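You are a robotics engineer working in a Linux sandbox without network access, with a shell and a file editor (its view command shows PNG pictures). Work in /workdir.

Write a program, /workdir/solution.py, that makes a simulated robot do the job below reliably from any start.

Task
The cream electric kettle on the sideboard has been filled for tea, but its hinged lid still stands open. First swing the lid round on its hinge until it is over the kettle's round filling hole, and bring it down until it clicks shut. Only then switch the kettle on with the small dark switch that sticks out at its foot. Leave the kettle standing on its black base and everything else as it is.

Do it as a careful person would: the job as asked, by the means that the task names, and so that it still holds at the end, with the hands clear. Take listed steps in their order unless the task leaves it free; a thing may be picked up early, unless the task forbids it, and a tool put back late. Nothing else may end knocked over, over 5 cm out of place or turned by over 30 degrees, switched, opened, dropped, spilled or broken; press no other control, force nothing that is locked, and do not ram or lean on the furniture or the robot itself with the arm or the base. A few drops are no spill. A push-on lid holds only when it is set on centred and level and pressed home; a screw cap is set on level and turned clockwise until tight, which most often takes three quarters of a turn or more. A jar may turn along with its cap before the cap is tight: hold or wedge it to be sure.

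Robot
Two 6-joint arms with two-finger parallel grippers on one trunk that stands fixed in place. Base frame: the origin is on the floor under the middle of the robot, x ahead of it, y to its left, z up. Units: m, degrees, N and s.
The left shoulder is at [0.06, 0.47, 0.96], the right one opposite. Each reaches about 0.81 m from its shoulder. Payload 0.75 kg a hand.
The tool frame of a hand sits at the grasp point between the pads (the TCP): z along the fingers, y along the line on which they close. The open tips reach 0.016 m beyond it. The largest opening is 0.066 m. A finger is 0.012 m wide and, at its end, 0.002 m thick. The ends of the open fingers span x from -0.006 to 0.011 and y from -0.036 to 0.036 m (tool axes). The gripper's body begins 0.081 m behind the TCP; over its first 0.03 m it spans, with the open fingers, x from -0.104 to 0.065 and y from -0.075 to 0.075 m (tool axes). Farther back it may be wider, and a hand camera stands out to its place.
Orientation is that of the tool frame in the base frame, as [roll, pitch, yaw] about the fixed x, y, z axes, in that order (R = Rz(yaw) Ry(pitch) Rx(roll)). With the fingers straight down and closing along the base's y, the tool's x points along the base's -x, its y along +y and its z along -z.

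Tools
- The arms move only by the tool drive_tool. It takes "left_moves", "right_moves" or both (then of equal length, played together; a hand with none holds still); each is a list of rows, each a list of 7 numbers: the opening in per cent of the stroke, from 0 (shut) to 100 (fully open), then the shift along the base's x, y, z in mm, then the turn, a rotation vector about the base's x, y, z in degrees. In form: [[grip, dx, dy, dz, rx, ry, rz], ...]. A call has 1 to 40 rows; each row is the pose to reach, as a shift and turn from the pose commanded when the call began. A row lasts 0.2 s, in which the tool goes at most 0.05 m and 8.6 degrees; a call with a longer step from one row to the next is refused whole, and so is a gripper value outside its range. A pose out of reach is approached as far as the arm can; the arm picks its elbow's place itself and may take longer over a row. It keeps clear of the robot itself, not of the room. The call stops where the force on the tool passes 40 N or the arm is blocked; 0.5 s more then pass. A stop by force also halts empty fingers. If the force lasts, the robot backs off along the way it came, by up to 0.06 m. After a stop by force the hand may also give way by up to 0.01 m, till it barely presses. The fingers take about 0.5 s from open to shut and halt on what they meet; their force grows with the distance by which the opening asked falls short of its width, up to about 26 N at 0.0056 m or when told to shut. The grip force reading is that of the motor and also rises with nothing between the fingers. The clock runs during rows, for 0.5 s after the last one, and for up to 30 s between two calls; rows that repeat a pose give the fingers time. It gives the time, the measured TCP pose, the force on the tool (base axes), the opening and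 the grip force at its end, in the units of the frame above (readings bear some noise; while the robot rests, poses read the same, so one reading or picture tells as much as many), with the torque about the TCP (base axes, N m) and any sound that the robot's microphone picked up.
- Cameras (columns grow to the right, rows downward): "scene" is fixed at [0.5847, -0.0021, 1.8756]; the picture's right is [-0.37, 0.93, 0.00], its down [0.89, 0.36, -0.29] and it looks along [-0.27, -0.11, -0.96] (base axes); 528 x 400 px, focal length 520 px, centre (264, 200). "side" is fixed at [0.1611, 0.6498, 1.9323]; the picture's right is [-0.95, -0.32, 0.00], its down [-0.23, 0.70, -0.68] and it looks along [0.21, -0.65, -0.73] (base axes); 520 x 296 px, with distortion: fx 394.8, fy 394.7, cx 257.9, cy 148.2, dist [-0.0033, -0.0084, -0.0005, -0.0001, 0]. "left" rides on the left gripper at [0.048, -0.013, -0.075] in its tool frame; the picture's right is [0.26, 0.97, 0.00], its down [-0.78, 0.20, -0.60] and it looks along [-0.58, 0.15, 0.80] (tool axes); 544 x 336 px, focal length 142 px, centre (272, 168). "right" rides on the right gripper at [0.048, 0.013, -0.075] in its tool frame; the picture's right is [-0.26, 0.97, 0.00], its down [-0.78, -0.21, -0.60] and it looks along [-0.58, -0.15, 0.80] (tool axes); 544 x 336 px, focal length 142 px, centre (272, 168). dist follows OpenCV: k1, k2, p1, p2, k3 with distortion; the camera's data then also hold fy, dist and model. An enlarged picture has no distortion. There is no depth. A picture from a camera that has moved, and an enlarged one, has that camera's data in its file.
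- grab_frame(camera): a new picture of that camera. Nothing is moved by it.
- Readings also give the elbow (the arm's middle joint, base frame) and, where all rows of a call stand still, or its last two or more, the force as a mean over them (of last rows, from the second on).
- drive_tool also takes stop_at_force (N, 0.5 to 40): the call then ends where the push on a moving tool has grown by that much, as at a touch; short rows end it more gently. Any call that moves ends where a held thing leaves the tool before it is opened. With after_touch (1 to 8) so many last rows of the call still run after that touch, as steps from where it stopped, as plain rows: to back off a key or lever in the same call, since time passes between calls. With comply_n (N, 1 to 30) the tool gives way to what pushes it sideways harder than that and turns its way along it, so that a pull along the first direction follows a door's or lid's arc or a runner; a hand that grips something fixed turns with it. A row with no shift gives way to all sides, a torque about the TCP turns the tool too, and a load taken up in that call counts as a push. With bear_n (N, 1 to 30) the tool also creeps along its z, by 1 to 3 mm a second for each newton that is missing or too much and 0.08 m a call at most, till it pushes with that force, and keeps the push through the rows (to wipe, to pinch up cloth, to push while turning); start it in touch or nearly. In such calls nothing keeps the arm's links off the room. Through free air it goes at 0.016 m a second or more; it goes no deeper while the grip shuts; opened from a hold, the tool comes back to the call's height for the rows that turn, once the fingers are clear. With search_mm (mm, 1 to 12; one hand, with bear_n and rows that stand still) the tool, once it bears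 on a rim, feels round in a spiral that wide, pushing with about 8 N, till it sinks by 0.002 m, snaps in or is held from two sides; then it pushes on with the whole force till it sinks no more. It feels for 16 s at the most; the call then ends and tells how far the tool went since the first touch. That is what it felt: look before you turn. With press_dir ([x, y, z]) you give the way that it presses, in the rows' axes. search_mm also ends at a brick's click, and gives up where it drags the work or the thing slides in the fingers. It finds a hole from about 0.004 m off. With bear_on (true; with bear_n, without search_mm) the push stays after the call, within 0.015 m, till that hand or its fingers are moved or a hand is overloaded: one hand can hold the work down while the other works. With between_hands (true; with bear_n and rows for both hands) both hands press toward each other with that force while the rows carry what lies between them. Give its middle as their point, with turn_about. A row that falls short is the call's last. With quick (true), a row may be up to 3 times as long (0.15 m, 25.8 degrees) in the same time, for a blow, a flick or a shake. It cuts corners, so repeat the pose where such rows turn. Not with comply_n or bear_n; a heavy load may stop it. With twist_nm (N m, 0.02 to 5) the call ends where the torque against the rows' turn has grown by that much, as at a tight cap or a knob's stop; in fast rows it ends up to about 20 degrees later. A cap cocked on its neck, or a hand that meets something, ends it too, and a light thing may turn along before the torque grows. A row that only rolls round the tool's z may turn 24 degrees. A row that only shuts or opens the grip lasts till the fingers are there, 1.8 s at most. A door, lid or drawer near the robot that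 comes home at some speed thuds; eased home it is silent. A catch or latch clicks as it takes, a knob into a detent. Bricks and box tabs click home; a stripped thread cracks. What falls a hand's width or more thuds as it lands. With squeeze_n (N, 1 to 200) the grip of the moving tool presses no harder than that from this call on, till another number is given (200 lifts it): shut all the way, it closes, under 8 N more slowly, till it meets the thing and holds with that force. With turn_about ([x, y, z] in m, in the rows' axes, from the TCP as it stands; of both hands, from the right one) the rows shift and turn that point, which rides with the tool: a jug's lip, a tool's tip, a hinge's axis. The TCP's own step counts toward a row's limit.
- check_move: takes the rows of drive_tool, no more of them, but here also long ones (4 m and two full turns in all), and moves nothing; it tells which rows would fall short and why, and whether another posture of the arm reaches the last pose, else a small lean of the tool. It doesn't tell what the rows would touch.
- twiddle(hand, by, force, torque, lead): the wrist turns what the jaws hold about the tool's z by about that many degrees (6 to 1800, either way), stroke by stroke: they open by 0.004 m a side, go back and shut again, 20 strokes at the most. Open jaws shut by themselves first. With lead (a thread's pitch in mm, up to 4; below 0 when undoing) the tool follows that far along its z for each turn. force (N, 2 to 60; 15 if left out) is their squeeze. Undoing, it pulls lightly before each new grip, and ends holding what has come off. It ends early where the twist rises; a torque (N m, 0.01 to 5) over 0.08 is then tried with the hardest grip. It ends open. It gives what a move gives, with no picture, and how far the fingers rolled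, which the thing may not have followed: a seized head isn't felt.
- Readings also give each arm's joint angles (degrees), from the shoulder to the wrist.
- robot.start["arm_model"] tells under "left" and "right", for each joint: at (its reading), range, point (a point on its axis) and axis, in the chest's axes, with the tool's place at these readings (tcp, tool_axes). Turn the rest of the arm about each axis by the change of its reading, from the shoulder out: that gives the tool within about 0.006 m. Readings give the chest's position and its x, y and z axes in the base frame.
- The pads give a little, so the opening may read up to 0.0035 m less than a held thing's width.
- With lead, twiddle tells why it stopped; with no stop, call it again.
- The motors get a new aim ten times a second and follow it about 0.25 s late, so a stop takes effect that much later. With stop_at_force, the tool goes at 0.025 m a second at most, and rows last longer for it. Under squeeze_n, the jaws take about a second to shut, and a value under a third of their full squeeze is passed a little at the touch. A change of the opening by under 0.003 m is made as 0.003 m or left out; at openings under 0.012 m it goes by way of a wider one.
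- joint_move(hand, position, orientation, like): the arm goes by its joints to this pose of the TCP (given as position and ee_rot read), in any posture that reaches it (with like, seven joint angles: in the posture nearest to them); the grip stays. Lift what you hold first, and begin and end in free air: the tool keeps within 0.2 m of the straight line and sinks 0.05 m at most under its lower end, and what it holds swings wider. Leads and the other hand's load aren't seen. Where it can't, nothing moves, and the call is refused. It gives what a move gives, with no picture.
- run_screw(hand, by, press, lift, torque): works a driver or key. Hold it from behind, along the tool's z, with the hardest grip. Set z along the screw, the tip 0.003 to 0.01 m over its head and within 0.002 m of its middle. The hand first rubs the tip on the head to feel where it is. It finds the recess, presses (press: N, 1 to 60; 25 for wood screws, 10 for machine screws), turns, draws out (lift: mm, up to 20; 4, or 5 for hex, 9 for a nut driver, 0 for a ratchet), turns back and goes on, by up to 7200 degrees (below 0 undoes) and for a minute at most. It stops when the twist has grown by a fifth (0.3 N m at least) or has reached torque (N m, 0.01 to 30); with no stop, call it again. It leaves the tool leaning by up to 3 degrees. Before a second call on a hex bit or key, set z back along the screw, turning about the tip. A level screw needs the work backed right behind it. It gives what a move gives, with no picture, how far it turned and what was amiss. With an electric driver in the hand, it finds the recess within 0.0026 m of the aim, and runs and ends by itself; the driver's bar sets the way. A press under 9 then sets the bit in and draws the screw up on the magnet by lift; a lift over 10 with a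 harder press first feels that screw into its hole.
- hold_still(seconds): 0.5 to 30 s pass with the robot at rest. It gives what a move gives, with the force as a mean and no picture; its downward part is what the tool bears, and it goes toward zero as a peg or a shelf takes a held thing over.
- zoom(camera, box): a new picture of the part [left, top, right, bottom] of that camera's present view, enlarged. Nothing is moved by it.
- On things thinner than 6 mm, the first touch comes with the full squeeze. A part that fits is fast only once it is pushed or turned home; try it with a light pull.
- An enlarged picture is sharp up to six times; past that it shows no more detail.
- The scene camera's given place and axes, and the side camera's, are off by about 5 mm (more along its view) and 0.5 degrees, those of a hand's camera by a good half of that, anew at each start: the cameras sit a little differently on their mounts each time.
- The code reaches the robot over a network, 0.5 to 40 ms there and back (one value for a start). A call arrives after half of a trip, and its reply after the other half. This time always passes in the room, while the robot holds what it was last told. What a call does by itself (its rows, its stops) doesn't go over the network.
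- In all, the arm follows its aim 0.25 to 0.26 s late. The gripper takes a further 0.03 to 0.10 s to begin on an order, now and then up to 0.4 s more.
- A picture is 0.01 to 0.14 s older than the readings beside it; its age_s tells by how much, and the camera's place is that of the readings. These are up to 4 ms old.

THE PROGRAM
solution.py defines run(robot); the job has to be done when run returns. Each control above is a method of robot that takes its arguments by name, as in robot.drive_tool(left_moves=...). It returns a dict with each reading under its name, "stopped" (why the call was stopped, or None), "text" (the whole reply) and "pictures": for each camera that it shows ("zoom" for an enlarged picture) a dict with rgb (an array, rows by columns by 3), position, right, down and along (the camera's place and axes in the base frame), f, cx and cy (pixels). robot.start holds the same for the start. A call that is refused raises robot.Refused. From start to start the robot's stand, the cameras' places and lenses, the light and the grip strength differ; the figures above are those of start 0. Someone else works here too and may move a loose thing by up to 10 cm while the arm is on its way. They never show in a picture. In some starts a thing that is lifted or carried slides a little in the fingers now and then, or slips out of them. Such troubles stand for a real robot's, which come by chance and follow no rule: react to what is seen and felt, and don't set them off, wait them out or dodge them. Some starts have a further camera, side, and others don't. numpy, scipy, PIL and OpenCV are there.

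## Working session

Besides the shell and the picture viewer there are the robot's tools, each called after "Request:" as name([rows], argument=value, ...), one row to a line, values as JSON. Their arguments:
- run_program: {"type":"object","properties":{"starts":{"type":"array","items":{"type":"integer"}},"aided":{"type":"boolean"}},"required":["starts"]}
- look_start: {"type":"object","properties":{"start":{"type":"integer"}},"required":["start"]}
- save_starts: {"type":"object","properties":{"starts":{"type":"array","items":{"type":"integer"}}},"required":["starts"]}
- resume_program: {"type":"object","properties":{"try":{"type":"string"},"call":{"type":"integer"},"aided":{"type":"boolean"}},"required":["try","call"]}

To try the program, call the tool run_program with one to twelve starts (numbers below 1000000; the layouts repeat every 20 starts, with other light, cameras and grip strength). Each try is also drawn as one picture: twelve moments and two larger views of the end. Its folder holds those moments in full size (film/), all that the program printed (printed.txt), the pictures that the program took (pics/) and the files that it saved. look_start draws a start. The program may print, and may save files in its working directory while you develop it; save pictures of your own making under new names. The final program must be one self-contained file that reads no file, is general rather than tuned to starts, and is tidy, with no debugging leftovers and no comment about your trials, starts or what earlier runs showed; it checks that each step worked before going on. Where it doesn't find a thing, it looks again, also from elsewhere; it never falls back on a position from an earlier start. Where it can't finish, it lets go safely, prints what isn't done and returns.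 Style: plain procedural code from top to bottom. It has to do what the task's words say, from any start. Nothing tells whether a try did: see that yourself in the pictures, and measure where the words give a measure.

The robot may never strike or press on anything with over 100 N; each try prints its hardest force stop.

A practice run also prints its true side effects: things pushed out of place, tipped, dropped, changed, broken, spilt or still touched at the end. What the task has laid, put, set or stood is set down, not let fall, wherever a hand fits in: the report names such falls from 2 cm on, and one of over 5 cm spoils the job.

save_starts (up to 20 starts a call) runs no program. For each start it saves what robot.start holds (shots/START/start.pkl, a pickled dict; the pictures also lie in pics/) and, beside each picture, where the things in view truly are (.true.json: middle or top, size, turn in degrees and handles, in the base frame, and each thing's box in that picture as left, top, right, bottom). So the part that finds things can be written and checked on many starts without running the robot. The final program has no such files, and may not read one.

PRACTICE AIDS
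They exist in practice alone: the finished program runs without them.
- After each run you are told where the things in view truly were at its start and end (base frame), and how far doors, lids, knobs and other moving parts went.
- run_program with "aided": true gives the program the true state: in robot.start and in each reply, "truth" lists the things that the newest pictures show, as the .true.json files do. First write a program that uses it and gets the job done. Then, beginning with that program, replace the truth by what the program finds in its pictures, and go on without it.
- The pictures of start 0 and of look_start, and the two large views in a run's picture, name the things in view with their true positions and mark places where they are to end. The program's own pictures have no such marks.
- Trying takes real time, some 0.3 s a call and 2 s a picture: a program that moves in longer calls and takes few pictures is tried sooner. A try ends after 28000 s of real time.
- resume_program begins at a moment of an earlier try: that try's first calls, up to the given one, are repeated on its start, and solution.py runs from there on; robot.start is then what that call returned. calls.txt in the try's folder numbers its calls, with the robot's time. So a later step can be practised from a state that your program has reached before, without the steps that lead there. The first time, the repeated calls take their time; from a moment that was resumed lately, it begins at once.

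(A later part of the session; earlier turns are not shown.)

View /workdir/v.png

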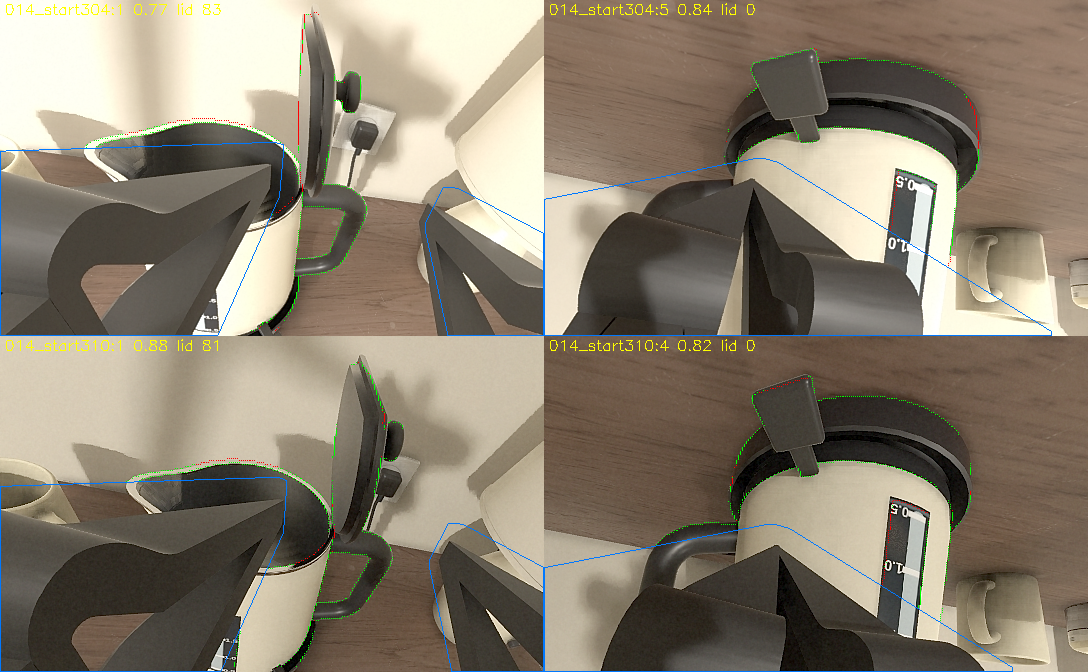

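```bash
cd /workdir && wc -l main.py && cat main.py
```

```text
577 main.py
"""Shut the kettle's lid, then switch the kettle on, with the left hand.

The kettle is found by laying the outline of a model of it over the pictures. A fixed camera
tells where it stands; the hand's camera then tells where the hand truly is beside it.

Places are given in the kettle's frame (m): the origin is on the sideboard under its middle,
x runs along the lid's hinge, y toward the spout and z up. A stance of the hand is
(heading, dip, roll) in degrees: where the fingers point, how far below the level, and how
far the hand is rolled about them.
"""
import cv2
import numpy as np
from scipy.spatial.transform import Rotation

HINGE = np.array([0.0, -0.062, 0.215])
LID_OPEN = 82                    # degrees
LID_SHUT = 4                     # degrees, the most that a shut lid may seem to stand open
LID_UPRIGHT = 40                 # degrees, from where on the lid is swung rather than pressed
LID_TOP = 0.222                  # height of the shut lid where it is pressed
SWITCH_BEARING = 210             # degrees round the kettle, from its x
SWITCH_PIVOT = np.array([0.0727, 0.0, 0.038])   # along that bearing
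SWITCH_TRAVEL = 14               # degrees
PADDLE_TOP = 0.040

DARK, BACKGROUND, CREAM = -1, 0, 1
GOOD_FIT = 0.65                  # share of the outline that must lie on edges of the picture

TIPS = np.array([0.001, 0.0, 0.016])         # midway between the fingertips, tool frame
LOW_CORNER = np.array([0.008, 0.0, 0.016])   # the corner of the shut tips that presses
OPEN, WIDE, LOOSE, SHUT = 100, 70, 40, 0     # grip, per cent
VIEW = np.array([-0.21, -0.02, 0.35]), (-10, 45, 0)            # shows the whole kettle
HALF_ROLLED = np.array([-0.18, -0.02, 0.31]), (-15, 22, 88)    # on the way to and from the lid
SWITCH_STANCE = (-5, 50, 0)


class Trouble(Exception):
    """A step did not work."""


# ---------------------------------------------------------------- the kettle's shape

def turn(axis, degrees):
    return Rotation.from_euler(axis, degrees, degrees=True).as_matrix()


def quads(grid):
    """The four-cornered faces between a grid of points."""
    corners = [grid[:-1, :-1], grid[:-1, 1:], grid[1:, 1:], grid[1:, :-1]]
    return np.stack(corners, 2).reshape(-1, 4, 3)


def lathe(profile, steps=40):
    """A grid of points: the (radius, height) profile spun about z."""
    angle = np.linspace(0, 2 * np.pi, steps + 1)
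    radius, z = np.array(profile, float).T[:, :, None]
    return np.stack([radius * np.cos(angle), radius * np.sin(angle), z + 0 * angle], -1)


def bar(start, end, half_width, low, high):
    """The faces of a box that runs along x."""
    ring = [(-half_width, low), (half_width, low), (half_width, high), (-half_width, high),
            (-half_width, low)]
    caps = [[(x, 0, (low + high) / 2)] * 5 for x in (start, end)]
    sides = [[(x, y, z) for y, z in ring] for x in np.linspace(start, end, 5)]
    return quads(np.array([caps[0], *sides, caps[1]]))


def body_radius(z):
    t = (z - 0.0326) / 0.1794
    return 0.0789 - 0.0194 * t + 0.0036 * t * (1 - t)


def kettle_model(lid_angle, switch_angle=0):
    """The faces of the kettle on its base, each one's shade, and how far forward it is drawn."""
    base = lathe([(0.0885, 0), (0.0885, 0.022), (0.078, 0.022), (0.078, 0.0326),
                  (0.05, 0.0326), (0.025, 0.0326), (0, 0.0326)])

    heights = np.r_[np.linspace(0.0326, 0.182, 11), np.linspace(0.188, 0.212, 5)]
    body = lathe([(body_radius(z), z) for z in heights] + [(0.0556, 0.212)], 72)
    spout = np.exp(-((np.linspace(0, 360, 73) - 90) / 19) ** 2)
    body[..., 1] += 0.021 * spout * np.clip((body[..., 2] - 0.175) / 0.037, 0, 1) ** 2

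    z = np.linspace(0.0507, 0.16, 9)[:, None]
    radius = body_radius(z)
    angle = np.radians(168) + np.linspace(-0.0118, 0.0118, 4) / radius
    gauge = np.stack([radius * np.cos(angle), radius * np.sin(angle), z + 0 * angle], -1)

    path = 0.001 * np.array([
        (-62, 193.4), (-71, 194), (-80, 195), (-96.3, 196.4), (-105.7, 194.3), (-114, 188.5),
        (-120, 180), (-122.5, 169.5), (-123.7, 150), (-124.7, 130), (-125.7, 110), (-126.8, 90),
        (-125.3, 79.6), (-119.8, 69.8), (-110.6, 62), (-99.6, 57.8), (-85, 55), (-76, 53)])
    way = np.gradient(path, axis=0)
    way /= np.linalg.norm(way, axis=1, keepdims=True)
    handle = lathe([(0.0106, 0)] * len(path), 12)
    handle[..., 2] = path[:, 1:] - handle[..., 1] * way[:, :1]
    handle[..., 1] = path[:, :1] + handle[..., 1] * way[:, 1:]

    disc = lathe([(0, -0.006), (0.02, -0.006), (0.035, -0.006), (0.0527, -0.006),
                  (0.0527, -0.001), (0.0582, -0.001), (0.0582, 0.002), (0.0466, 0.0045),
                  (0.035, 0.0064), (0.0175, 0.0082), (0, 0.0088)])
    disc[..., 1] = np.minimum(disc[..., 1], 0.038)
    knob = lathe([(0.005, 0.009), (0.005, 0.019), (0.0107, 0.02), (0.0107, 0.026), (0, 0.028)], 12)
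    lid = np.vstack([quads(disc), quads(knob) + [0, 0.0126, 0]]) - [0, HINGE[1], 0]
    lid = lid @ turn("x", lid_angle).T + HINGE

    switch = np.vstack([bar(0.0785, 0.0974, 0.0043, 0.035, 0.0395),
                        bar(0.0974, 0.1254, 0.012, 0.036, 0.039)])
    switch = (switch - SWITCH_PIVOT) @ turn("y", switch_angle).T + SWITCH_PIVOT
    switch = switch @ turn("z", SWITCH_BEARING).T

    parts = [(quads(base), DARK, 0), (quads(body), CREAM, 0), (quads(gauge), DARK, 0.012),
             (quads(handle), DARK, 0), (lid, DARK, 0), (switch, DARK, 0)]
    faces, shades, forward = zip(*parts)
    counts = [len(f) for f in faces]
    return np.vstack(faces), np.repeat(shades, counts), np.repeat(forward, counts)


# ---------------------------------------------------------------- laying it over a picture

def camera_of(picture, origin=np.zeros(3), axes=np.eye(3)):
    """The picture's camera, in the frame that has this origin and these axes."""
    own = Rotation.from_matrix(np.c_[picture["right"], picture["down"], picture["along"]])
    return {"at": axes.T @ (picture["position"] - origin), "axes": axes.T @ own.as_matrix(),
            "f": picture["f"], "centre": np.array([picture["cx"], picture["cy"]]) - 0.5,
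            "shape": picture["rgb"].shape[:2]}


def project(camera, points):
    """The points' pixels and depths."""
    local = (points - camera["at"]) @ camera["axes"]
    pixels = local[..., :2] / np.maximum(local[..., 2:], 1e-3) * camera["f"] + camera["centre"]
    return pixels, local[..., 2]


def rays(camera, pixels):
    flat = (pixels - camera["centre"]) / camera["f"]
    return np.insert(flat, 2, 1.0, axis=-1) @ camera["axes"].T


def moved(camera, step, pivot):
    """The camera shifted by step[:3] and turned about the pivot by step[3:]."""
    rotation = Rotation.from_rotvec(step[3:]).as_matrix()
    return dict(camera, at=pivot + rotation @ (camera["at"] - pivot) + step[:3],
                axes=rotation @ camera["axes"])


def tone(picture):
    """A grey picture in which black plastic is darker than wood, and wood darker than cream."""
    rgb = picture["rgb"].astype(np.float32)
    warmth = np.maximum(2 * rgb[..., 0] - rgb[..., 2], 0)
    return cv2.GaussianBlur(np.log(warmth + 25), (0, 0), 1.0)


def outline(camera, model, hidden=None):
    """The model's visible edges: their pixels, normals toward the brighter side, and points."""
    faces, shades, forward = model
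    pixels, depths = project(camera, faces)
    toward = camera["at"] - faces.mean(1)
    normals = np.cross(faces[:, 2] - faces[:, 0], faces[:, 3] - faces[:, 1])
    facing = (toward * normals).sum(1) > 0
    shades = np.where(facing, shades, DARK)
    order = np.argsort(forward * facing - np.linalg.norm(toward, axis=1))
    corners = np.round(pixels * 16).astype(np.int32)
    drawn = np.full(camera["shape"], -1, np.int32)
    for face in order[depths.min(1)[order] > 0.02]:
        cv2.fillConvexPoly(drawn, corners[face], int(face), cv2.LINE_8, 4)
    shade = np.r_[shades, BACKGROUND].astype(np.float32)[drawn]
    depth = np.r_[depths.mean(1), np.inf][drawn]

    smooth = cv2.GaussianBlur(shade, (0, 0), 1.2)
    slope = np.dstack([cv2.Sobel(smooth, -1, 1, 0), cv2.Sobel(smooth, -1, 0, 1)])
    usable = np.pad(np.ones(np.subtract(shade.shape, 10), bool), 5)
    if hidden is not None:
        usable &= ~hidden
    found = []
    for du, dv in ((1, 0), (0, 1)):
        v, u = np.nonzero(usable & (shade != np.roll(shade, (-dv, -du), (0, 1))))
        steep = np.abs(slope[v, u, dv]) > np.maximum(np.abs(slope[v, u, du]), 0.8)
        v, u = v[steep], u[steep]
        nearer = np.minimum(depth[v, u], depth[v + dv, u + du])
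        found.append(np.c_[u + du / 2, v + dv / 2, slope[v, u], nearer])
    edge = np.vstack(found)
    return {"pixels": edge[:, :2],
            "normals": edge[:, 2:4] / np.linalg.norm(edge[:, 2:4], axis=1, keepdims=True),
            "points": camera["at"] + rays(camera, edge[:, :2]) * edge[:, 4:5]}


def slide(grey, edges, reach):
    """The shift in pixels that lays the outline best on the picture's edges, and its score."""
    if len(edges["pixels"]) < 100:
        return np.zeros(2), 0.0
    smooth = cv2.GaussianBlur(grey, (0, 0), 1.0)
    slope = np.stack([cv2.Sobel(smooth, -1, 1, 0), cv2.Sobel(smooth, -1, 0, 1)]) / 8
    slope /= np.linalg.norm(slope, axis=0) + 0.04
    slope = np.pad(slope, ((0, 0), (reach, reach), (reach, reach)))
    size = 2 * reach + 1
    picked = np.linspace(0, len(edges["pixels"]) - 1, 250).astype(int)
    score = np.zeros((size, size), np.float32)
    for (u, v), (nu, nv) in zip(edges["pixels"][picked].astype(int), edges["normals"][picked]):
        score += nu * slope[0, v:v + size, u:u + size] + nv * slope[1, v:v + size, u:u + size]
    v, u = np.unravel_index(score.argmax(), score.shape)
    return np.array([u, v], float) - reach, float(score.max()) / len(picked)


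def nearest_edges(grey, edges, reach):
    """For each point of the outline: how far off the picture's edge lies, and how clear it is."""
    steps = np.arange(-reach - 1.0, reach + 2.0)
    spots = edges["pixels"][:, None] + steps[:, None] * edges["normals"][:, None]
    profile = cv2.remap(grey, spots.astype(np.float32), None, cv2.INTER_LINEAR,
                        borderMode=cv2.BORDER_REPLICATE)
    rise = (profile[:, 2:] - profile[:, :-2]) / 2
    before, here, after, steps = rise[:, :-2], rise[:, 1:-1], rise[:, 2:], steps[2:-2]
    merit = np.minimum(here, 0.15) * np.exp(-(steps / reach) ** 2)
    merit *= (here >= after) & (here > before)
    best = np.arange(len(merit)), merit.argmax(1)
    bend = np.minimum(before[best] - 2 * here[best] + after[best], -1e-6)
    offsets = steps[best[1]] + np.clip((before[best] - after[best]) / (2 * bend), -0.5, 0.5)
    return offsets, np.clip((here[best] - 0.02) / 0.08, 0, 1) * (merit[best] > 0)


def matched(grey, edges):
    """Which points of the outline lie on an edge of the picture."""
    offsets, weights = nearest_edges(grey, edges, 4)
    return (np.abs(offsets) < 2) & (weights > 0.15)


def fit(grey, camera, model, pivot, doubt, hidden=None):
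    """Moves the camera till the outline lies on the picture's edges. Gives it with the share of
    the outline that does. doubt is how far it may well shift (m) and turn (rad)."""
    stiffness = 1 / np.square(doubt)
    total = np.zeros(6)
    for reach in (16, 12, 8, 6, 4, 3, None):
        edges = outline(camera, model, hidden)
        if len(edges["pixels"]) < 200:
            return camera, 0.0
        if reach is None:
            return camera, matched(grey, edges).mean()
        offsets, weights = nearest_edges(grey, edges, reach)
        nudged = [project(moved(camera, step, pivot), edges["points"])[0]
                  - project(camera, edges["points"])[0] for step in 1e-5 * np.eye(6)]
        jacobian = (nudged * edges["normals"]).sum(2).T / 1e-5
        step = np.zeros(6)
        for sharpness in range(2, 10):
            misses = (offsets - jacobian @ step) / max(reach / sharpness, 0.7)
            weighted = jacobian.T * weights / (1 + misses ** 2) ** 2 / (4 * reach)
            step = np.linalg.solve(weighted @ jacobian + np.diag(stiffness),
                                   weighted @ offsets - stiffness * total)
        camera, total = moved(camera, step, pivot), total + step


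def enlarge(robot, name, camera, point, width):
    """An enlarged picture, so many pixels of the plain one wide, round a point."""
    whole = np.array(camera["shape"][::-1])
    size = whole * min(1, width / whole[0])
    corner = np.clip(project(camera, point)[0] - size / 2, 0, whole - size)
    box = [int(n) for n in (*corner, *(corner + size))]
    return robot.zoom(camera=name, box=box)["pictures"]["zoom"]


# ---------------------------------------------------------------- finding the kettle

def in_view(camera, point):
    pixel, depth = project(camera, point)
    return depth > 0.1 and np.all(pixel > 0) and np.all(pixel < camera["shape"][::-1])


def try_place(picture, grey, model, origin, yaw, reach):
    """Slides the model about by up to reach (m) at this height. Gives (score, origin, yaw)."""
    camera = camera_of(picture, origin, turn("z", yaw))
    middle = np.array([0, 0, 0.12])
    if not in_view(camera, middle):
        return 0.0, origin, yaw
    pixel, depth = project(camera, middle)
    shift, score = slide(grey, outline(camera, model), int(reach * camera["f"] / depth) + 1)
    ray = rays(camera, pixel + shift)
    spot = camera["at"] + ray * (middle[2] - camera["at"][2]) / ray[2]
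    return score, origin + turn("z", yaw) @ (spot - middle), yaw


def likely_places(picture):
    """Searches all that the hand can reach at about a sideboard's height, for a kettle with its
    switch on the robot's side. Gives the best few guesses as (score, origin, yaw, lid angle)."""
    grey = tone(picture)
    models = {angle: kettle_model(angle) for angle in (LID_OPEN, 0)}
    rough = [try_place(picture, grey, models[LID_OPEN], np.array([x, y, 0.8]), yaw, 0.11)
             for x in (0.4, 0.55, 0.7) for y in np.arange(-0.3, 0.61, 0.15)
             for yaw in (-30, 0, 30)]
    places = []
    for score, origin, _ in sorted(rough, key=lambda guess: -guess[0]):
        if score > 0 and all(np.linalg.norm(origin - other) > 0.05 for other in places):
            places.append(origin)
    guesses = []
    for origin in places[:3]:
        sight = origin - picture["position"]
        tried = [(*try_place(picture, grey, model, origin + sight * farther, yaw, 0.03), angle)
                 for angle, model in models.items() for yaw in range(-45, 46, 15)
                 for farther in (-0.05, 0, 0.05)]
        guesses.append(max(tried, key=lambda guess: guess[0]))
    return sorted(guesses, key=lambda guess: -guess[0])


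def locate(picture, origin, yaw, lid_angle):
    """Refines a guess in an enlarged picture. Gives (share matched, origin, yaw)."""
    grey, model = tone(picture), kettle_model(lid_angle)
    given = camera_of(picture)
    sight = origin - given["at"]
    tried = [try_place(picture, grey, model, origin + sight * farther, yaw + more, 0.03)
             for farther in (-0.08, -0.04, 0, 0.04, 0.08) for more in (-8, 0, 8)]
    _, origin, yaw = max(tried, key=lambda guess: guess[0])
    camera, share = fit(grey, camera_of(picture, origin, turn("z", yaw)), model, np.zeros(3),
                        [0.05, 0.05, 0.05, 0.02, 0.02, 0.3])
    axes = given["axes"] @ camera["axes"].T
    return share, given["at"] - axes @ camera["at"], np.degrees(np.arctan2(axes[1, 0], axes[0, 0]))


def find_kettle(robot, job):
    """Sets the kettle's frame, from the first camera that shows it clearly, lid and all."""
    for name in [name for name in ("scene", "side", "left") if name in robot.start["pictures"]]:
        picture = robot.grab_frame(camera=name)["pictures"][name]
        camera = camera_of(picture)
        for _, origin, yaw, lid_angle in likely_places(picture)[:2]:
            middle = origin + [0, 0, 0.15]
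            width = 0.55 * camera["f"] / project(camera, middle)[1]
            share, origin, yaw = locate(enlarge(robot, name, camera, middle, width),
                                        origin, yaw, lid_angle)
            if share > GOOD_FIT and in_view(camera_of(picture, origin, turn("z", yaw)), HINGE):
                job.update(origin=origin, axes=turn("z", yaw), lid=lid_angle,
                           shift=np.zeros(3), twist=np.eye(3))
                return True
    return False


# ---------------------------------------------------------------- the hand

def stance_axes(stance):
    heading, dip, roll = stance
    return turn("z", heading) @ turn("y", 90 + dip) @ turn("z", roll)


def read_pose(job):
    """The tool's place and axes as the motors give them."""
    reading = job["reading"]
    axes = Rotation.from_euler("xyz", reading["left_ee_rot"], degrees=True).as_matrix()
    return job["axes"].T @ (reading["left_position"] - job["origin"]), job["axes"].T @ axes


def true_pose(job):
    """The same, put right by what the hand's camera last saw."""
    place, axes = read_pose(job)
    return place + job["shift"], job["twist"] @ axes


def where(job, point=TIPS):
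    """Where a point of the hand truly is."""
    place, axes = true_pose(job)
    return place + axes @ point


def drive(robot, job, goal, stance, grip, pace, point=TIPS, **options):
    """Takes a point of the hand straight to the goal, by about pace (m) a row. Gives whether a
    click was heard."""
    place, axes = true_pose(job)
    shift = goal - stance_axes(stance) @ point - place
    swing = Rotation.from_matrix(stance_axes(stance) @ axes.T).as_rotvec(degrees=True)
    count = min(int(max(np.linalg.norm(shift) / pace, np.linalg.norm(swing) / 7)) + 1, 40)
    whole = np.r_[1000 * job["axes"] @ shift, job["axes"] @ swing]
    rows = [[grip, *(whole * (k + 1) / count).tolist()] for k in range(count)]
    job["reading"] = reading = robot.drive_tool(left_moves=rows, **options)
    if "stop_at_force" not in options:
        if reading["stopped"]:
            raise Trouble("the arm was stopped on its way: " + reading["stopped"])
        if np.linalg.norm(where(job, point) - goal) > 0.07:
            raise Trouble("the hand did not get where it was sent")
    return "click" in reading["text"]


def finger_mask(camera, opening):
    """The pixels that the fingers hide; the camera is given in the tool's frame."""
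    mask = np.zeros(camera["shape"], np.uint8)
    for side in (-1, 1):
        corners = [(x, side * (opening / 2 + y), z)
                   for xs, thickness, z in (((-0.007, 0.011), 0.003, 0.016),
                                            ((-0.016, 0.02), 0.03, -0.04),
                                            ((-0.016, 0.02), 0.05, -0.055),
                                            ((-0.016, 0.02), 0.05, -0.068))
                   for x in xs for y in (0, thickness)]
        pixels = project(camera, np.array(corners))[0].astype(np.int32)
        cv2.fillConvexPoly(mask, cv2.convexHull(pixels), 1)
    return cv2.dilate(mask, np.ones((9, 9), np.uint8)) > 0


def look(robot, job, focus):
    """Takes a picture from the hand, and learns from it where the hand truly is and how the lid
    stands. Gives the picture and its camera."""
    mount = job["mount"]
    place, axes = true_pose(job)
    picture = enlarge(robot, "left", mount, axes.T @ (focus - place), 300)
    lens = {key: camera_of(picture)[key] for key in ("f", "centre", "shape")}
    hidden = finger_mask(dict(mount, **lens), job["reading"]["left_grip_width"])
    grey, model = tone(picture), kettle_model(job["lid"], job["switch"])
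    doubt = [0.015] * 3 + [0.06] * 3

    expected = dict(lens, at=place + axes @ mount["at"], axes=axes @ mount["axes"])
    sight, slid = focus - expected["at"], []
    for nearer in (-0.08, 0, 0.08):
        for roll in (-0.1, 0, 0.1):
            step = np.r_[nearer * sight, roll * sight / np.linalg.norm(sight)]
            guess = moved(expected, step, expected["at"])
            (across, down), score = slide(grey, outline(guess, model, hidden), 90)
            swing = guess["axes"] @ [down, -across, 0] / guess["f"]
            slid.append((score, moved(guess, np.r_[0, 0, 0, swing], guess["at"])))
    guesses = [expected] + [guess for _, guess in sorted(slid, key=lambda pair: -pair[0])[:3]]
    camera, _ = max((fit(grey, guess, model, guess["at"], doubt, hidden) for guess in guesses),
                    key=lambda result: result[1])

    def lid_match(angle):
        edges = outline(camera, kettle_model(angle, job["switch"]), hidden)
        return 2 * matched(grey, edges).sum() - len(edges["pixels"])

    rough = max([job["lid"], *range(0, 86, 4)], key=lid_match)
    lid = max([rough, *range(max(rough - 2, 0), rough + 3)], key=lid_match)
    camera, share = fit(grey, camera, kettle_model(lid, job["switch"]), camera["at"], doubt, hidden)
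    if share < GOOD_FIT:
        raise Trouble("the kettle is not where the hand's camera should show it")

    read_place, read_axes = read_pose(job)
    axes = camera["axes"] @ mount["axes"].T
    job.update(shift=camera["at"] - axes @ mount["at"] - read_place, twist=axes @ read_axes.T,
               lid=lid)
    return picture, camera


def draw_back(robot, job):
    """Draws the hand straight back from whatever it touches, and a little up."""
    shift = job["axes"] @ (-70 * true_pose(job)[1][:, 2] + [0, 0, 15])
    grip = float(np.clip(job["reading"]["left_grip_width"] / 0.00066, 0, 100))
    rows = [[grip, *(shift * (k + 1) / 8).tolist(), 0, 0, 0] for k in range(8)]
    job["reading"] = robot.drive_tool(left_moves=rows)


def survey(robot, job):
    """Looks from before the kettle, where the hand's camera shows all of it."""
    if true_pose(job)[1][2, 0] > 0.15:
        drive(robot, job, *HALF_ROLLED, OPEN, 0.02)
    drive(robot, job, *VIEW, OPEN, 0.025)
    look(robot, job, [0, 0, 0.15])


# ---------------------------------------------------------------- the steps

def take_bearings(robot, job):
    """Finds the kettle, if need be with the hand's camera aimed at the sideboard."""
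    if not find_kettle(robot, job):
        job.update(origin=np.zeros(3), axes=np.eye(3), shift=np.zeros(3), twist=np.eye(3))
        drive(robot, job, np.array([0.28, 0.3, 1.2]), (-25, 55, 0), OPEN, 0.03)
        if not find_kettle(robot, job):
            raise Trouble("no camera shows the kettle")
    survey(robot, job)


def at_lid(angle, x=-0.033, out=0.078):
    """The hand astride the lid's near edge, so far out from the hinge, with its camera on top:
    that way up the wrist can roll with the lid all the way down."""
    return HINGE + turn("x", angle) @ [x, out, 0], (-15, 15, 90 + angle)


def lower_lid(robot, job):
    """Swings the lid over the hole with its edge loosely between the fingers: one pushes it over,
    the other bears it down to just above the rim and slides out. Gives whether it clicked."""
    start = job["lid"]
    drive(robot, job, *HALF_ROLLED, OPEN, 0.03)
    drive(robot, job, *at_lid(start, x=-0.16), OPEN, 0.03)
    drive(robot, job, *at_lid(start, x=-0.1), OPEN, 0.015)
    look(robot, job, [0, -0.02, 0.2])
    drive(robot, job, *at_lid(start), OPEN, 0.01)
    if np.linalg.norm(where(job) - at_lid(start)[0]) > 0.018:
        raise Trouble("the fingers did not get astride the lid")

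    # The soft arm sinks as it turns back, so the swing begins farther out on the lid.
    drive(robot, job, *at_lid(start - 8, out=0.09), WIDE, 0.004)
    for angle in range(start - 16, 25, -12):
        drive(robot, job, *at_lid(angle), LOOSE, 0.005)
    stance = at_lid(15)[1]
    clicks = [drive(robot, job, np.array(goal), stance, LOOSE, 0.003)
              for goal in ([-0.046, 0.016, 0.239], [-0.085, 0.023, 0.239])]
    job["lid"] = 0
    return any(clicks)


def press_down(robot, job, spot, stance, travel, force):
    """Presses on a spot from just above it, and lifts off again. Gives whether it clicked or
    stood firm at the end of its travel."""
    for _ in range(3):
        clicked = drive(robot, job, spot - [0, 0, travel + 0.015], stance, SHUT, 0.004, LOW_CORNER,
                        stop_at_force=force)
        to_go = where(job, LOW_CORNER)[2] - (spot[2] - travel)
        if clicked or to_go < 0.008:
            break
    drive(robot, job, where(job) + [0, 0, 0.06], stance, SHUT, 0.012)
    return clicked or abs(to_go) < 0.008


def press_lid(robot, job, force):
    """Presses the lid beside its knob. Gives whether it went home."""
    spot, stance = np.array([-0.03, 0.015, LID_TOP]), (-20, 45, 0)
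    drive(robot, job, spot + [-0.06, 0, 0.09], stance, SHUT, 0.02, LOW_CORNER)
    drive(robot, job, spot + [0, 0, 0.05], stance, SHUT, 0.01, LOW_CORNER)
    return press_down(robot, job, spot, stance, 0.0, force)


def shut_lid(robot, job):
    """Lowers the lid, and presses it home unless it was both heard and seen to shut."""
    if job["lid"] > LID_UPRIGHT:
        job["latched"] = lower_lid(robot, job)
        survey(robot, job)
    for force in (10, 15):
        if job["lid"] > LID_UPRIGHT or (job["latched"] and job["lid"] <= LID_SHUT):
            break
        job["latched"] = press_lid(robot, job, force)
        survey(robot, job)
    job["latched"] = job["latched"] and job["lid"] <= LID_SHUT
    if not job["latched"]:
        raise Trouble("the lid is not shut")


def light_is_on(picture, camera):
    """Whether the paddle shows its light: a bright spot with a blue glow."""
    (u, v), depth = project(camera, turn("z", SWITCH_BEARING) @ [0.108, 0, 0.032])
    rows, columns = np.indices(camera["shape"])
    near = np.hypot(columns - u, rows - v) < 0.014 * camera["f"] / depth
    red, _, blue = picture["rgb"][near].astype(int).T
    return (np.count_nonzero(blue > np.median(blue) + 80) >= 8
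            and np.count_nonzero(blue - red > np.median(blue - red) + 15) >= 8)


def switch_on(robot, job):
    """Presses the paddle down with the shut fingertips, looking again on the way down to it,
    till its light is on."""
    foot = [-0.06, -0.03, 0.05]
    presses = [(0.113, 9), (0.109, 12), (0.117, 15)]
    while True:
        drive(robot, job, np.array([-0.17, -0.065, 0.16]), SWITCH_STANCE, SHUT, 0.02)
        if light_is_on(*look(robot, job, foot)):
            return
        if not presses:
            raise Trouble("the switch's light is not on")
        radius, force = presses.pop(0)
        spot = turn("z", SWITCH_BEARING) @ [radius, 0, PADDLE_TOP]
        job["switch"] = 0
        for height in (0.06, 0.03):
            drive(robot, job, spot + [0, 0, height], SWITCH_STANCE, SHUT, 0.01, LOW_CORNER)
            look(robot, job, foot)
        if press_down(robot, job, spot, SWITCH_STANCE, 0.01, force):
            job["switch"] = SWITCH_TRAVEL


def run(robot):
    # origin and axes: the kettle's frame; shift and twist: the true hand against its readings.
    job = {"reading": robot.start, "origin": np.zeros(3), "axes": np.eye(3), "shift": np.zeros(3),
           "twist": np.eye(3), "lid": LID_OPEN, "switch": 0, "latched": False}
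    job["mount"] = camera_of(robot.start["pictures"]["left"], *read_pose(job))
    to_do = "shut the lid, switch the kettle on"
    for _ in range(4):
        try:
            take_bearings(robot, job)
            shut_lid(robot, job)
            to_do = "switch the kettle on"
            switch_on(robot, job)
            to_do = "see that the lid is still shut"
            survey(robot, job)
            if job["lid"] <= LID_SHUT:
                print("The lid is shut and the kettle is on.")
                return
        except (Trouble, robot.Refused) as trouble:
            print("Drawing back:", trouble)
            draw_back(robot, job)
    print("Not done:", to_do)
```

```bash
cd /workdir && cp main.py solution.py && python -m py_compile solution.py && md5sum main.py solution.py && grep -n "open(\|import\|pickle\|truth" solution.py
```

```text
33366f9f7a8c74db7aadaf8d308d6fcd  main.py
33366f9f7a8c74db7aadaf8d308d6fcd  solution.py
11:import cv2
12:import numpy as np
13:from scipy.spatial.transform import Rotation
```

Request:
run_program(starts=[1000,1001,1002,1003,1004,1005,1006,1007,1008,1009,1010,1011], aided=false)

```text
start 1000: the program ran to its end; ended at 52 s after 31 calls; force stops 0; side effects: none; picture: runs/015_start1000/film.png
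truly, at the start (base frame, m): kettle lid middle [0.521, 0.055, 1.072], turned to 82.0 degrees (shut 0.0, open 82.0); kettle switch middle [0.423, 0.053, 0.838], turned to 0.0 degrees (shut 0.0, open 14.0); table lamp switch middle [0.466, -0.27, 0.892], slid to -0.0 (shut 0.0, open 0.002); kettle middle [0.52, 0.077, 0.914], turned -90.0 degrees; mug middle [0.42, 0.35, 0.847], turned -70.0 degrees; table lamp middle [0.55, -0.27, 1.01], turned -90.0 degrees
truly, at the end (base frame, m): kettle lid middle [0.521, 0.104, 1.015], turned to -0.0 degrees (shut 0.0, open 82.0); kettle switch middle [0.425, 0.053, 0.829], turned to 14.0 degrees (shut 0.0, open 14.0); kettle middle [0.52, 0.077, 0.914], turned -90.0 degrees; table lamp switch middle [0.466, -0.27, 0.892], slid to -0.0 (shut 0.0, open 0.002); kettle base middle [0.52, 0.108, 0.811], turned -90.0 degrees; table lamp middle [0.55, -0.27, 1.01], turned -90.0 degrees; mug middle [0.42, 0.35, 0.847], turned -70.0 degrees
truly, parts that move: kettle lid turns from 0 (shut) to 82 (open) degrees: 82 at the start, -0 to 82 on the way, -0 at the end; kettle switch turns from 0 (shut) to 14 (open) degrees: 0 at the start, 0 to 14 on the way, 14 at the end; table lamp switch slides from 0 (shut) to 2 (open) mm: -0 at the start, -0 to -0 on the way, -0 at the end; top sideboard drawer slides from 0 (shut) to 308 (open) mm: 0 at the start, 0 to 0 on the way, 0 at the end
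The lid is shut and the kettle is on.

start 1001: the program ran to its end; ended at 51 s after 31 calls; force stops 0; side effects: none; picture: runs/015_start1001/film.png
truly, at the start (base frame, m): kettle lid middle [0.571, 0.055, 1.072], turned to 82.0 degrees (shut 0.0, open 82.0); kettle switch middle [0.473, 0.053, 0.838], turned to 0.0 degrees (shut 0.0, open 14.0); table lamp switch middle [0.516, -0.27, 0.892], slid to -0.0 (shut 0.0, open 0.002); mug middle [0.47, 0.35, 0.847], turned -70.0 degrees; kettle middle [0.57, 0.077, 0.914], turned -90.0 degrees
truly, at the end (base frame, m): kettle lid middle [0.571, 0.105, 1.015], turned to -0.0 degrees (shut 0.0, open 82.0); kettle switch middle [0.474, 0.053, 0.829], turned to 14.0 degrees (shut 0.0, open 14.0); kettle middle [0.57, 0.077, 0.914], turned -90.0 degrees; table lamp switch middle [0.516, -0.27, 0.892], slid to -0.0 (shut 0.0, open 0.002); kettle base middle [0.57, 0.108, 0.811], turned -90.0 degrees; mug middle [0.47, 0.35, 0.847], turned -70.0 degrees
truly, parts that move: kettle lid turns from 0 (shut) to 82 (open) degrees: 82 at the start, -0 to 82 on the way, -0 at the end; kettle switch turns from 0 (shut) to 14 (open) degrees: 0 at the start, 0 to 14 on the way, 14 at the end; table lamp switch slides from 0 (shut) to 2 (open) mm: -0 at the start, -0 to -0 on the way, -0 at the end; top sideboard drawer slides from 0 (shut) to 308 (open) mm: 0 at the start, 0 to 0 on the way, 0 at the end
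The lid is shut and the kettle is on.

start 1002: the program ran to its end; ended at 55 s after 31 calls; force stops 0; side effects: none; picture: runs/015_start1002/film.png
truly, at the start (base frame, m): kettle lid middle [0.571, 0.005, 1.072], turned to 82.0 degrees (shut 0.0, open 82.0); kettle switch middle [0.473, 0.003, 0.838], turned to 0.0 degrees (shut 0.0, open 14.0); mug middle [0.47, 0.3, 0.847], turned -70.0 degrees; teaspoon middle [0.49, 0.43, 0.807], turned -10.0 degrees
truly, at the end (base frame, m): kettle lid middle [0.571, 0.055, 1.015], turned to -0.0 degrees (shut 0.0, open 82.0); kettle switch middle [0.475, 0.003, 0.829], turned to 14.0 degrees (shut 0.0, open 14.0); kettle middle [0.57, 0.027, 0.914], turned -90.0 degrees; kettle base middle [0.57, 0.058, 0.811], turned -90.0 degrees; mug middle [0.47, 0.3, 0.847], turned -70.0 degrees
truly, parts that move: kettle lid turns from 0 (shut) to 82 (open) degrees: 82 at the start, -0 to 82 on the way, -0 at the end; kettle switch turns from 0 (shut) to 14 (open) degrees: 0 at the start, 0 to 14 on the way, 14 at the end; table lamp switch slides from 0 (shut) to 2 (open) mm: -0 at the start, -0 to -0 on the way, -0 at the end; top sideboard drawer slides from 0 (shut) to 308 (open) mm: 0 at the start, 0 to 0 on the way, 0 at the end
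The lid is shut and the kettle is on.

start 1003: the program ran to its end; ended at 52 s after 31 calls; force stops 0; side effects: none; picture: runs/015_start1003/film.png
truly, at the start (base frame, m): kettle lid middle [0.521, 0.005, 1.072], turned to 82.0 degrees (shut 0.0, open 82.0); kettle switch middle [0.423, 0.003, 0.838], turned to 0.0 degrees (shut 0.0, open 14.0); table lamp switch middle [0.466, -0.32, 0.892], slid to -0.0 (shut 0.0, open 0.002); table lamp middle [0.55, -0.32, 1.01], turned -90.0 degrees; kettle middle [0.52, 0.027, 0.914], turned -90.0 degrees; mug middle [0.42, 0.3, 0.847], turned -70.0 degrees
truly, at the end (base frame, m): kettle lid middle [0.521, 0.054, 1.015], turned to -0.0 degrees (shut 0.0, open 82.0); kettle switch middle [0.425, 0.003, 0.829], turned to 14.0 degrees (shut 0.0, open 14.0); table lamp switch middle [0.466, -0.32, 0.892], slid to -0.0 (shut 0.0, open 0.002); kettle middle [0.52, 0.026, 0.914], turned -90.0 degrees; table lamp middle [0.55, -0.32, 1.01], turned -90.0 degrees; kettle base middle [0.52, 0.058, 0.811], turned -90.0 degrees
truly, parts that move: kettle lid turns from 0 (shut) to 82 (open) degrees: 82 at the start, -0 to 82 on the way, -0 at the end; kettle switch turns from 0 (shut) to 14 (open) degrees: 0 at the start, 0 to 14 on the way, 14 at the end; table lamp switch slides from 0 (shut) to 2 (open) mm: -0 at the start, -0 to -0 on the way, -0 at the end; top sideboard drawer slides from 0 (shut) to 308 (open) mm: 0 at the start, 0 to 0 on the way, 0 at the end
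The lid is shut and the kettle is on.

start 1004: the program ran to its end; ended at 52 s after 31 calls; force stops 0; side effects: none; picture: runs/015_start1004/film.png
truly, at the start (base frame, m): kettle lid middle [0.521, 0.055, 1.072], turned to 82.0 degrees (shut 0.0, open 82.0); kettle switch middle [0.423, 0.053, 0.838], turned to 0.0 degrees (shut 0.0, open 14.0); table lamp switch middle [0.466, -0.27, 0.892], slid to -0.0 (shut 0.0, open 0.002); kettle middle [0.52, 0.077, 0.914], turned -90.0 degrees; mug middle [0.42, 0.35, 0.847], turned -70.0 degrees; table lamp middle [0.55, -0.27, 1.01], turned -90.0 degrees
truly, at the end (base frame, m): kettle lid middle [0.521, 0.105, 1.015], turned to -0.0 degrees (shut 0.0, open 82.0); kettle switch middle [0.424, 0.053, 0.829], turned to 14.0 degrees (shut 0.0, open 14.0); kettle middle [0.52, 0.077, 0.914], turned -90.0 degrees; table lamp switch middle [0.466, -0.27, 0.892], slid to -0.0 (shut 0.0, open 0.002); kettle base middle [0.52, 0.108, 0.811], turned -90.0 degrees; table lamp middle [0.55, -0.27, 1.01], turned -90.0 degrees; mug middle [0.42, 0.35, 0.847], turned -70.0 degrees
truly, parts that move: kettle lid turns from 0 (shut) to 82 (open) degrees: 82 at the start, -0 to 82 on the way, -0 at the end; kettle switch turns from 0 (shut) to 14 (open) degrees: 0 at the start, 0 to 14 on the way, 14 at the end; table lamp switch slides from 0 (shut) to 2 (open) mm: -0 at the start, -0 to -0 on the way, -0 at the end; top sideboard drawer slides from 0 (shut) to 308 (open) mm: 0 at the start, 0 to 0 on the way, 0 at the end
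The lid is shut and the kettle is on.

start 1005: the program ran to its end; ended at 52 s after 31 calls; force stops 0; side effects: none; picture: runs/015_start1005/film.png
truly, at the start (base frame, m): kettle lid middle [0.571, 0.055, 1.072], turned to 82.0 degrees (shut 0.0, open 82.0); kettle switch middle [0.473, 0.053, 0.838], turned to 0.0 degrees (shut 0.0, open 14.0); table lamp switch middle [0.516, -0.27, 0.892], slid to -0.0 (shut 0.0, open 0.002)
truly, at the end (base frame, m): kettle lid middle [0.571, 0.104, 1.015], turned to -0.0 degrees (shut 0.0, open 82.0); kettle switch middle [0.475, 0.053, 0.829], turned to 14.0 degrees (shut 0.0, open 14.0); kettle middle [0.57, 0.076, 0.914], turned -90.0 degrees; table lamp switch middle [0.516, -0.27, 0.892], slid to -0.0 (shut 0.0, open 0.002); kettle base middle [0.57, 0.108, 0.811], turned -90.0 degrees
truly, parts that move: kettle lid turns from 0 (shut) to 82 (open) degrees: 82 at the start, -0 to 82 on the way, -0 at the end; kettle switch turns from 0 (shut) to 14 (open) degrees: 0 at the start, 0 to 14 on the way, 14 at the end; table lamp switch slides from 0 (shut) to 2 (open) mm: -0 at the start, -0 to -0 on the way, -0 at the end; top sideboard drawer slides from 0 (shut) to 308 (open) mm: 0 at the start, 0 to 0 on the way, 0 at the end
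The lid is shut and the kettle is on.

start 1006: the program ran to its end; ended at 54 s after 31 calls; force stops 0; side effects: none; picture: runs/015_start1006/film.png
truly, at the start (base frame, m): kettle lid middle [0.571, 0.005, 1.072], turned to 82.0 degrees (shut 0.0, open 82.0); kettle switch middle [0.473, 0.003, 0.838], turned to 0.0 degrees (shut 0.0, open 14.0); mug middle [0.47, 0.3, 0.847], turned -70.0 degrees; teaspoon middle [0.49, 0.43, 0.807], turned -10.0 degrees; table lamp middle [0.6, -0.32, 1.01], turned -90.0 degrees
truly, at the end (base frame, m): kettle lid middle [0.571, 0.054, 1.015], turned to -0.0 degrees (shut 0.0, open 82.0); kettle switch middle [0.475, 0.003, 0.829], turned to 14.0 degrees (shut 0.0, open 14.0); kettle middle [0.57, 0.026, 0.914], turned -90.0 degrees; kettle base middle [0.57, 0.058, 0.811], turned -90.0 degrees; table lamp middle [0.6, -0.32, 1.01], turned -90.0 degrees; mug middle [0.47, 0.3, 0.847], turned -70.0 degrees
truly, parts that move: kettle lid turns from 0 (shut) to 82 (open) degrees: 82 at the start, -0 to 82 on the way, -0 at the end; kettle switch turns from 0 (shut) to 14 (open) degrees: 0 at the start, 0 to 14 on the way, 14 at the end; table lamp switch slides from 0 (shut) to 2 (open) mm: -0 at the start, -0 to -0 on the way, -0 at the end; top sideboard drawer slides from 0 (shut) to 308 (open) mm: 0 at the start, 0 to 0 on the way, 0 at the end
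The lid is shut and the kettle is on.

start 1007: the program ran to its end; ended at 54 s after 31 calls; force stops 0; side effects: none; picture: runs/015_start1007/film.png
truly, at the start (base frame, m): kettle lid middle [0.521, 0.005, 1.072], turned to 82.0 degrees (shut 0.0, open 82.0); kettle switch middle [0.423, 0.003, 0.838], turned to 0.0 degrees (shut 0.0, open 14.0); table lamp switch middle [0.466, -0.32, 0.892], slid to -0.0 (shut 0.0, open 0.002); mug middle [0.42, 0.3, 0.847], turned -70.0 degrees; teaspoon middle [0.44, 0.43, 0.807], turned -10.0 degrees; table lamp middle [0.55, -0.32, 1.01], turned -90.0 degrees; lid middle [0.62, 0.6, 0.907], turned -85.0 degrees; dial middle [0.62, 0.46, 0.848], turned to 0.0 degrees (shut 0.0, open 355.0)
truly, at the end (base frame, m): kettle lid middle [0.521, 0.054, 1.015], turned to -0.0 degrees (shut 0.0, open 82.0); kettle switch middle [0.425, 0.003, 0.829], turned to 14.0 degrees (shut 0.0, open 14.0); table lamp switch middle [0.466, -0.32, 0.892], slid to -0.0 (shut 0.0, open 0.002); kettle middle [0.52, 0.027, 0.914], turned -90.0 degrees; table lamp middle [0.55, -0.32, 1.01], turned -90.0 degrees; kettle base middle [0.52, 0.058, 0.811], turned -90.0 degrees; mug middle [0.42, 0.3, 0.847], turned -70.0 degrees
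truly, parts that move: kettle lid turns from 0 (shut) to 82 (open) degrees: 82 at the start, -0 to 82 on the way, -0 at the end; kettle switch turns from 0 (shut) to 14 (open) degrees: 0 at the start, 0 to 14 on the way, 14 at the end; table lamp switch slides from 0 (shut) to 2 (open) mm: -0 at the start, -0 to -0 on the way, -0 at the end; dial turns from 0 (shut) to 355 (open) degrees: 0 at the start, 0 to 0 on the way, 0 at the end; top sideboard drawer slides from 0 (shut) to 308 (open) mm: 0 at the start, 0 to 0 on the way, 0 at the end
The lid is shut and the kettle is on.

start 1008: the program ran to its end; ended at 52 s after 31 calls; force stops 0; side effects: none; picture: runs/015_start1008/film.png
truly, at the start (base frame, m): kettle lid middle [0.521, 0.055, 1.072], turned to 82.0 degrees (shut 0.0, open 82.0); kettle switch middle [0.423, 0.053, 0.838], turned to 0.0 degrees (shut 0.0, open 14.0); table lamp switch middle [0.466, -0.27, 0.892], slid to -0.0 (shut 0.0, open 0.002); kettle middle [0.52, 0.077, 0.914], turned -90.0 degrees; mug middle [0.42, 0.35, 0.847], turned -70.0 degrees; table lamp middle [0.55, -0.27, 1.01], turned -90.0 degrees
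truly, at the end (base frame, m): kettle lid middle [0.521, 0.104, 1.015], turned to -0.0 degrees (shut 0.0, open 82.0); kettle switch middle [0.425, 0.053, 0.829], turned to 14.0 degrees (shut 0.0, open 14.0); kettle middle [0.52, 0.076, 0.914], turned -90.0 degrees; table lamp switch middle [0.466, -0.27, 0.892], slid to -0.0 (shut 0.0, open 0.002); kettle base middle [0.52, 0.108, 0.811], turned -90.0 degrees; table lamp middle [0.55, -0.27, 1.01], turned -90.0 degrees; mug middle [0.42, 0.35, 0.847], turned -70.0 degrees
truly, parts that move: kettle lid turns from 0 (shut) to 82 (open) degrees: 82 at the start, -0 to 82 on the way, -0 at the end; kettle switch turns from 0 (shut) to 14 (open) degrees: 0 at the start, 0 to 14 on the way, 14 at the end; table lamp switch slides from 0 (shut) to 2 (open) mm: -0 at the start, -0 to -0 on the way, -0 at the end; top sideboard drawer slides from 0 (shut) to 308 (open) mm: 0 at the start, 0 to 0 on the way, 0 at the end
The lid is shut and the kettle is on.

start 1009: the program ran to its end; ended at 53 s after 31 calls; force stops 0; side effects: none; picture: runs/015_start1009/film.png
truly, at the start (base frame, m): kettle lid middle [0.571, 0.055, 1.072], turned to 82.0 degrees (shut 0.0, open 82.0); kettle switch middle [0.473, 0.053, 0.838], turned to 0.0 degrees (shut 0.0, open 14.0); table lamp switch middle [0.516, -0.27, 0.892], slid to -0.0 (shut 0.0, open 0.002)
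truly, at the end (base frame, m): kettle lid middle [0.571, 0.104, 1.015], turned to -0.0 degrees (shut 0.0, open 82.0); kettle switch middle [0.475, 0.053, 0.829], turned to 14.0 degrees (shut 0.0, open 14.0); kettle middle [0.57, 0.077, 0.914], turned -90.0 degrees; table lamp switch middle [0.516, -0.27, 0.892], slid to -0.0 (shut 0.0, open 0.002); kettle base middle [0.57, 0.108, 0.811], turned -90.0 degrees; mug middle [0.47, 0.35, 0.847], turned -70.0 degrees
truly, parts that move: kettle lid turns from 0 (shut) to 82 (open) degrees: 82 at the start, -0 to 82 on the way, -0 at the end; kettle switch turns from 0 (shut) to 14 (open) degrees: 0 at the start, 0 to 14 on the way, 14 at the end; table lamp switch slides from 0 (shut) to 2 (open) mm: -0 at the start, -0 to -0 on the way, -0 at the end; top sideboard drawer slides from 0 (shut) to 308 (open) mm: 0 at the start, 0 to 0 on the way, 0 at the end
The lid is shut and the kettle is on.

start 1010: the program ran to its end; ended at 53 s after 31 calls; force stops 0; side effects: none; picture: runs/015_start1010/film.png
truly, at the start (base frame, m): kettle lid middle [0.571, 0.005, 1.072], turned to 82.0 degrees (shut 0.0, open 82.0); kettle switch middle [0.473, 0.003, 0.838], turned to 0.0 degrees (shut 0.0, open 14.0); table lamp switch middle [0.516, -0.32, 0.892], slid to -0.0 (shut 0.0, open 0.002); table lamp middle [0.6, -0.32, 1.01], turned -90.0 degrees; mug middle [0.47, 0.3, 0.847], turned -70.0 degrees
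truly, at the end (base frame, m): kettle lid middle [0.571, 0.055, 1.015], turned to -0.0 degrees (shut 0.0, open 82.0); kettle switch middle [0.474, 0.003, 0.829], turned to 14.0 degrees (shut 0.0, open 14.0); kettle middle [0.57, 0.027, 0.914], turned -90.0 degrees; table lamp switch middle [0.516, -0.32, 0.892], slid to -0.0 (shut 0.0, open 0.002); kettle base middle [0.57, 0.058, 0.811], turned -90.0 degrees; table lamp middle [0.6, -0.32, 1.01], turned -90.0 degrees
truly, parts that move: kettle lid turns from 0 (shut) to 82 (open) degrees: 82 at the start, -0 to 82 on the way, -0 at the end; kettle switch turns from 0 (shut) to 14 (open) degrees: 0 at the start, 0 to 14 on the way, 14 at the end; table lamp switch slides from 0 (shut) to 2 (open) mm: -0 at the start, -0 to -0 on the way, -0 at the end; top sideboard drawer slides from 0 (shut) to 308 (open) mm: 0 at the start, 0 to 0 on the way, 0 at the end
The lid is shut and the kettle is on.

start 1011: the program ran to its end; ended at 57 s after 32 calls; force stops 0; side effects: none; picture: runs/015_start1011/film.png
truly, at the start (base frame, m): kettle lid middle [0.521, 0.005, 1.072], turned to 82.0 degrees (shut 0.0, open 82.0); kettle switch middle [0.423, 0.003, 0.838], turned to 0.0 degrees (shut 0.0, open 14.0); mug middle [0.42, 0.3, 0.847], turned -70.0 degrees; teaspoon middle [0.44, 0.43, 0.807], turned -10.0 degrees; table lamp middle [0.55, -0.32, 1.01], turned -90.0 degrees; lid middle [0.62, 0.6, 0.907], turned -85.0 degrees; dial middle [0.62, 0.46, 0.848], turned to 0.0 degrees (shut 0.0, open 355.0)
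truly, at the end (base frame, m): kettle lid middle [0.521, 0.055, 1.015], turned to -0.0 degrees (shut 0.0, open 82.0); kettle switch middle [0.424, 0.003, 0.829], turned to 14.0 degrees (shut 0.0, open 14.0); kettle middle [0.52, 0.027, 0.914], turned -90.0 degrees; table lamp middle [0.55, -0.32, 1.01], turned -90.0 degrees; kettle base middle [0.52, 0.058, 0.811], turned -90.0 degrees; mug middle [0.42, 0.3, 0.847], turned -70.0 degrees
truly, parts that move: kettle lid turns from 0 (shut) to 82 (open) degrees: 82 at the start, -0 to 82 on the way, -0 at the end; kettle switch turns from 0 (shut) to 14 (open) degrees: 0 at the start, 0 to 14 on the way, 14 at the end; dial turns from 0 (shut) to 355 (open) degrees: 0 at the start, 0 to 0 on the way, 0 at the end; table lamp switch slides from 0 (shut) to 2 (open) mm: -0 at the start, -0 to -0 on the way, -0 at the end; top sideboard drawer slides from 0 (shut) to 308 (open) mm: 0 at the start, 0 to 0 on the way, 0 at the end
The lid is shut and the kettle is on.
```

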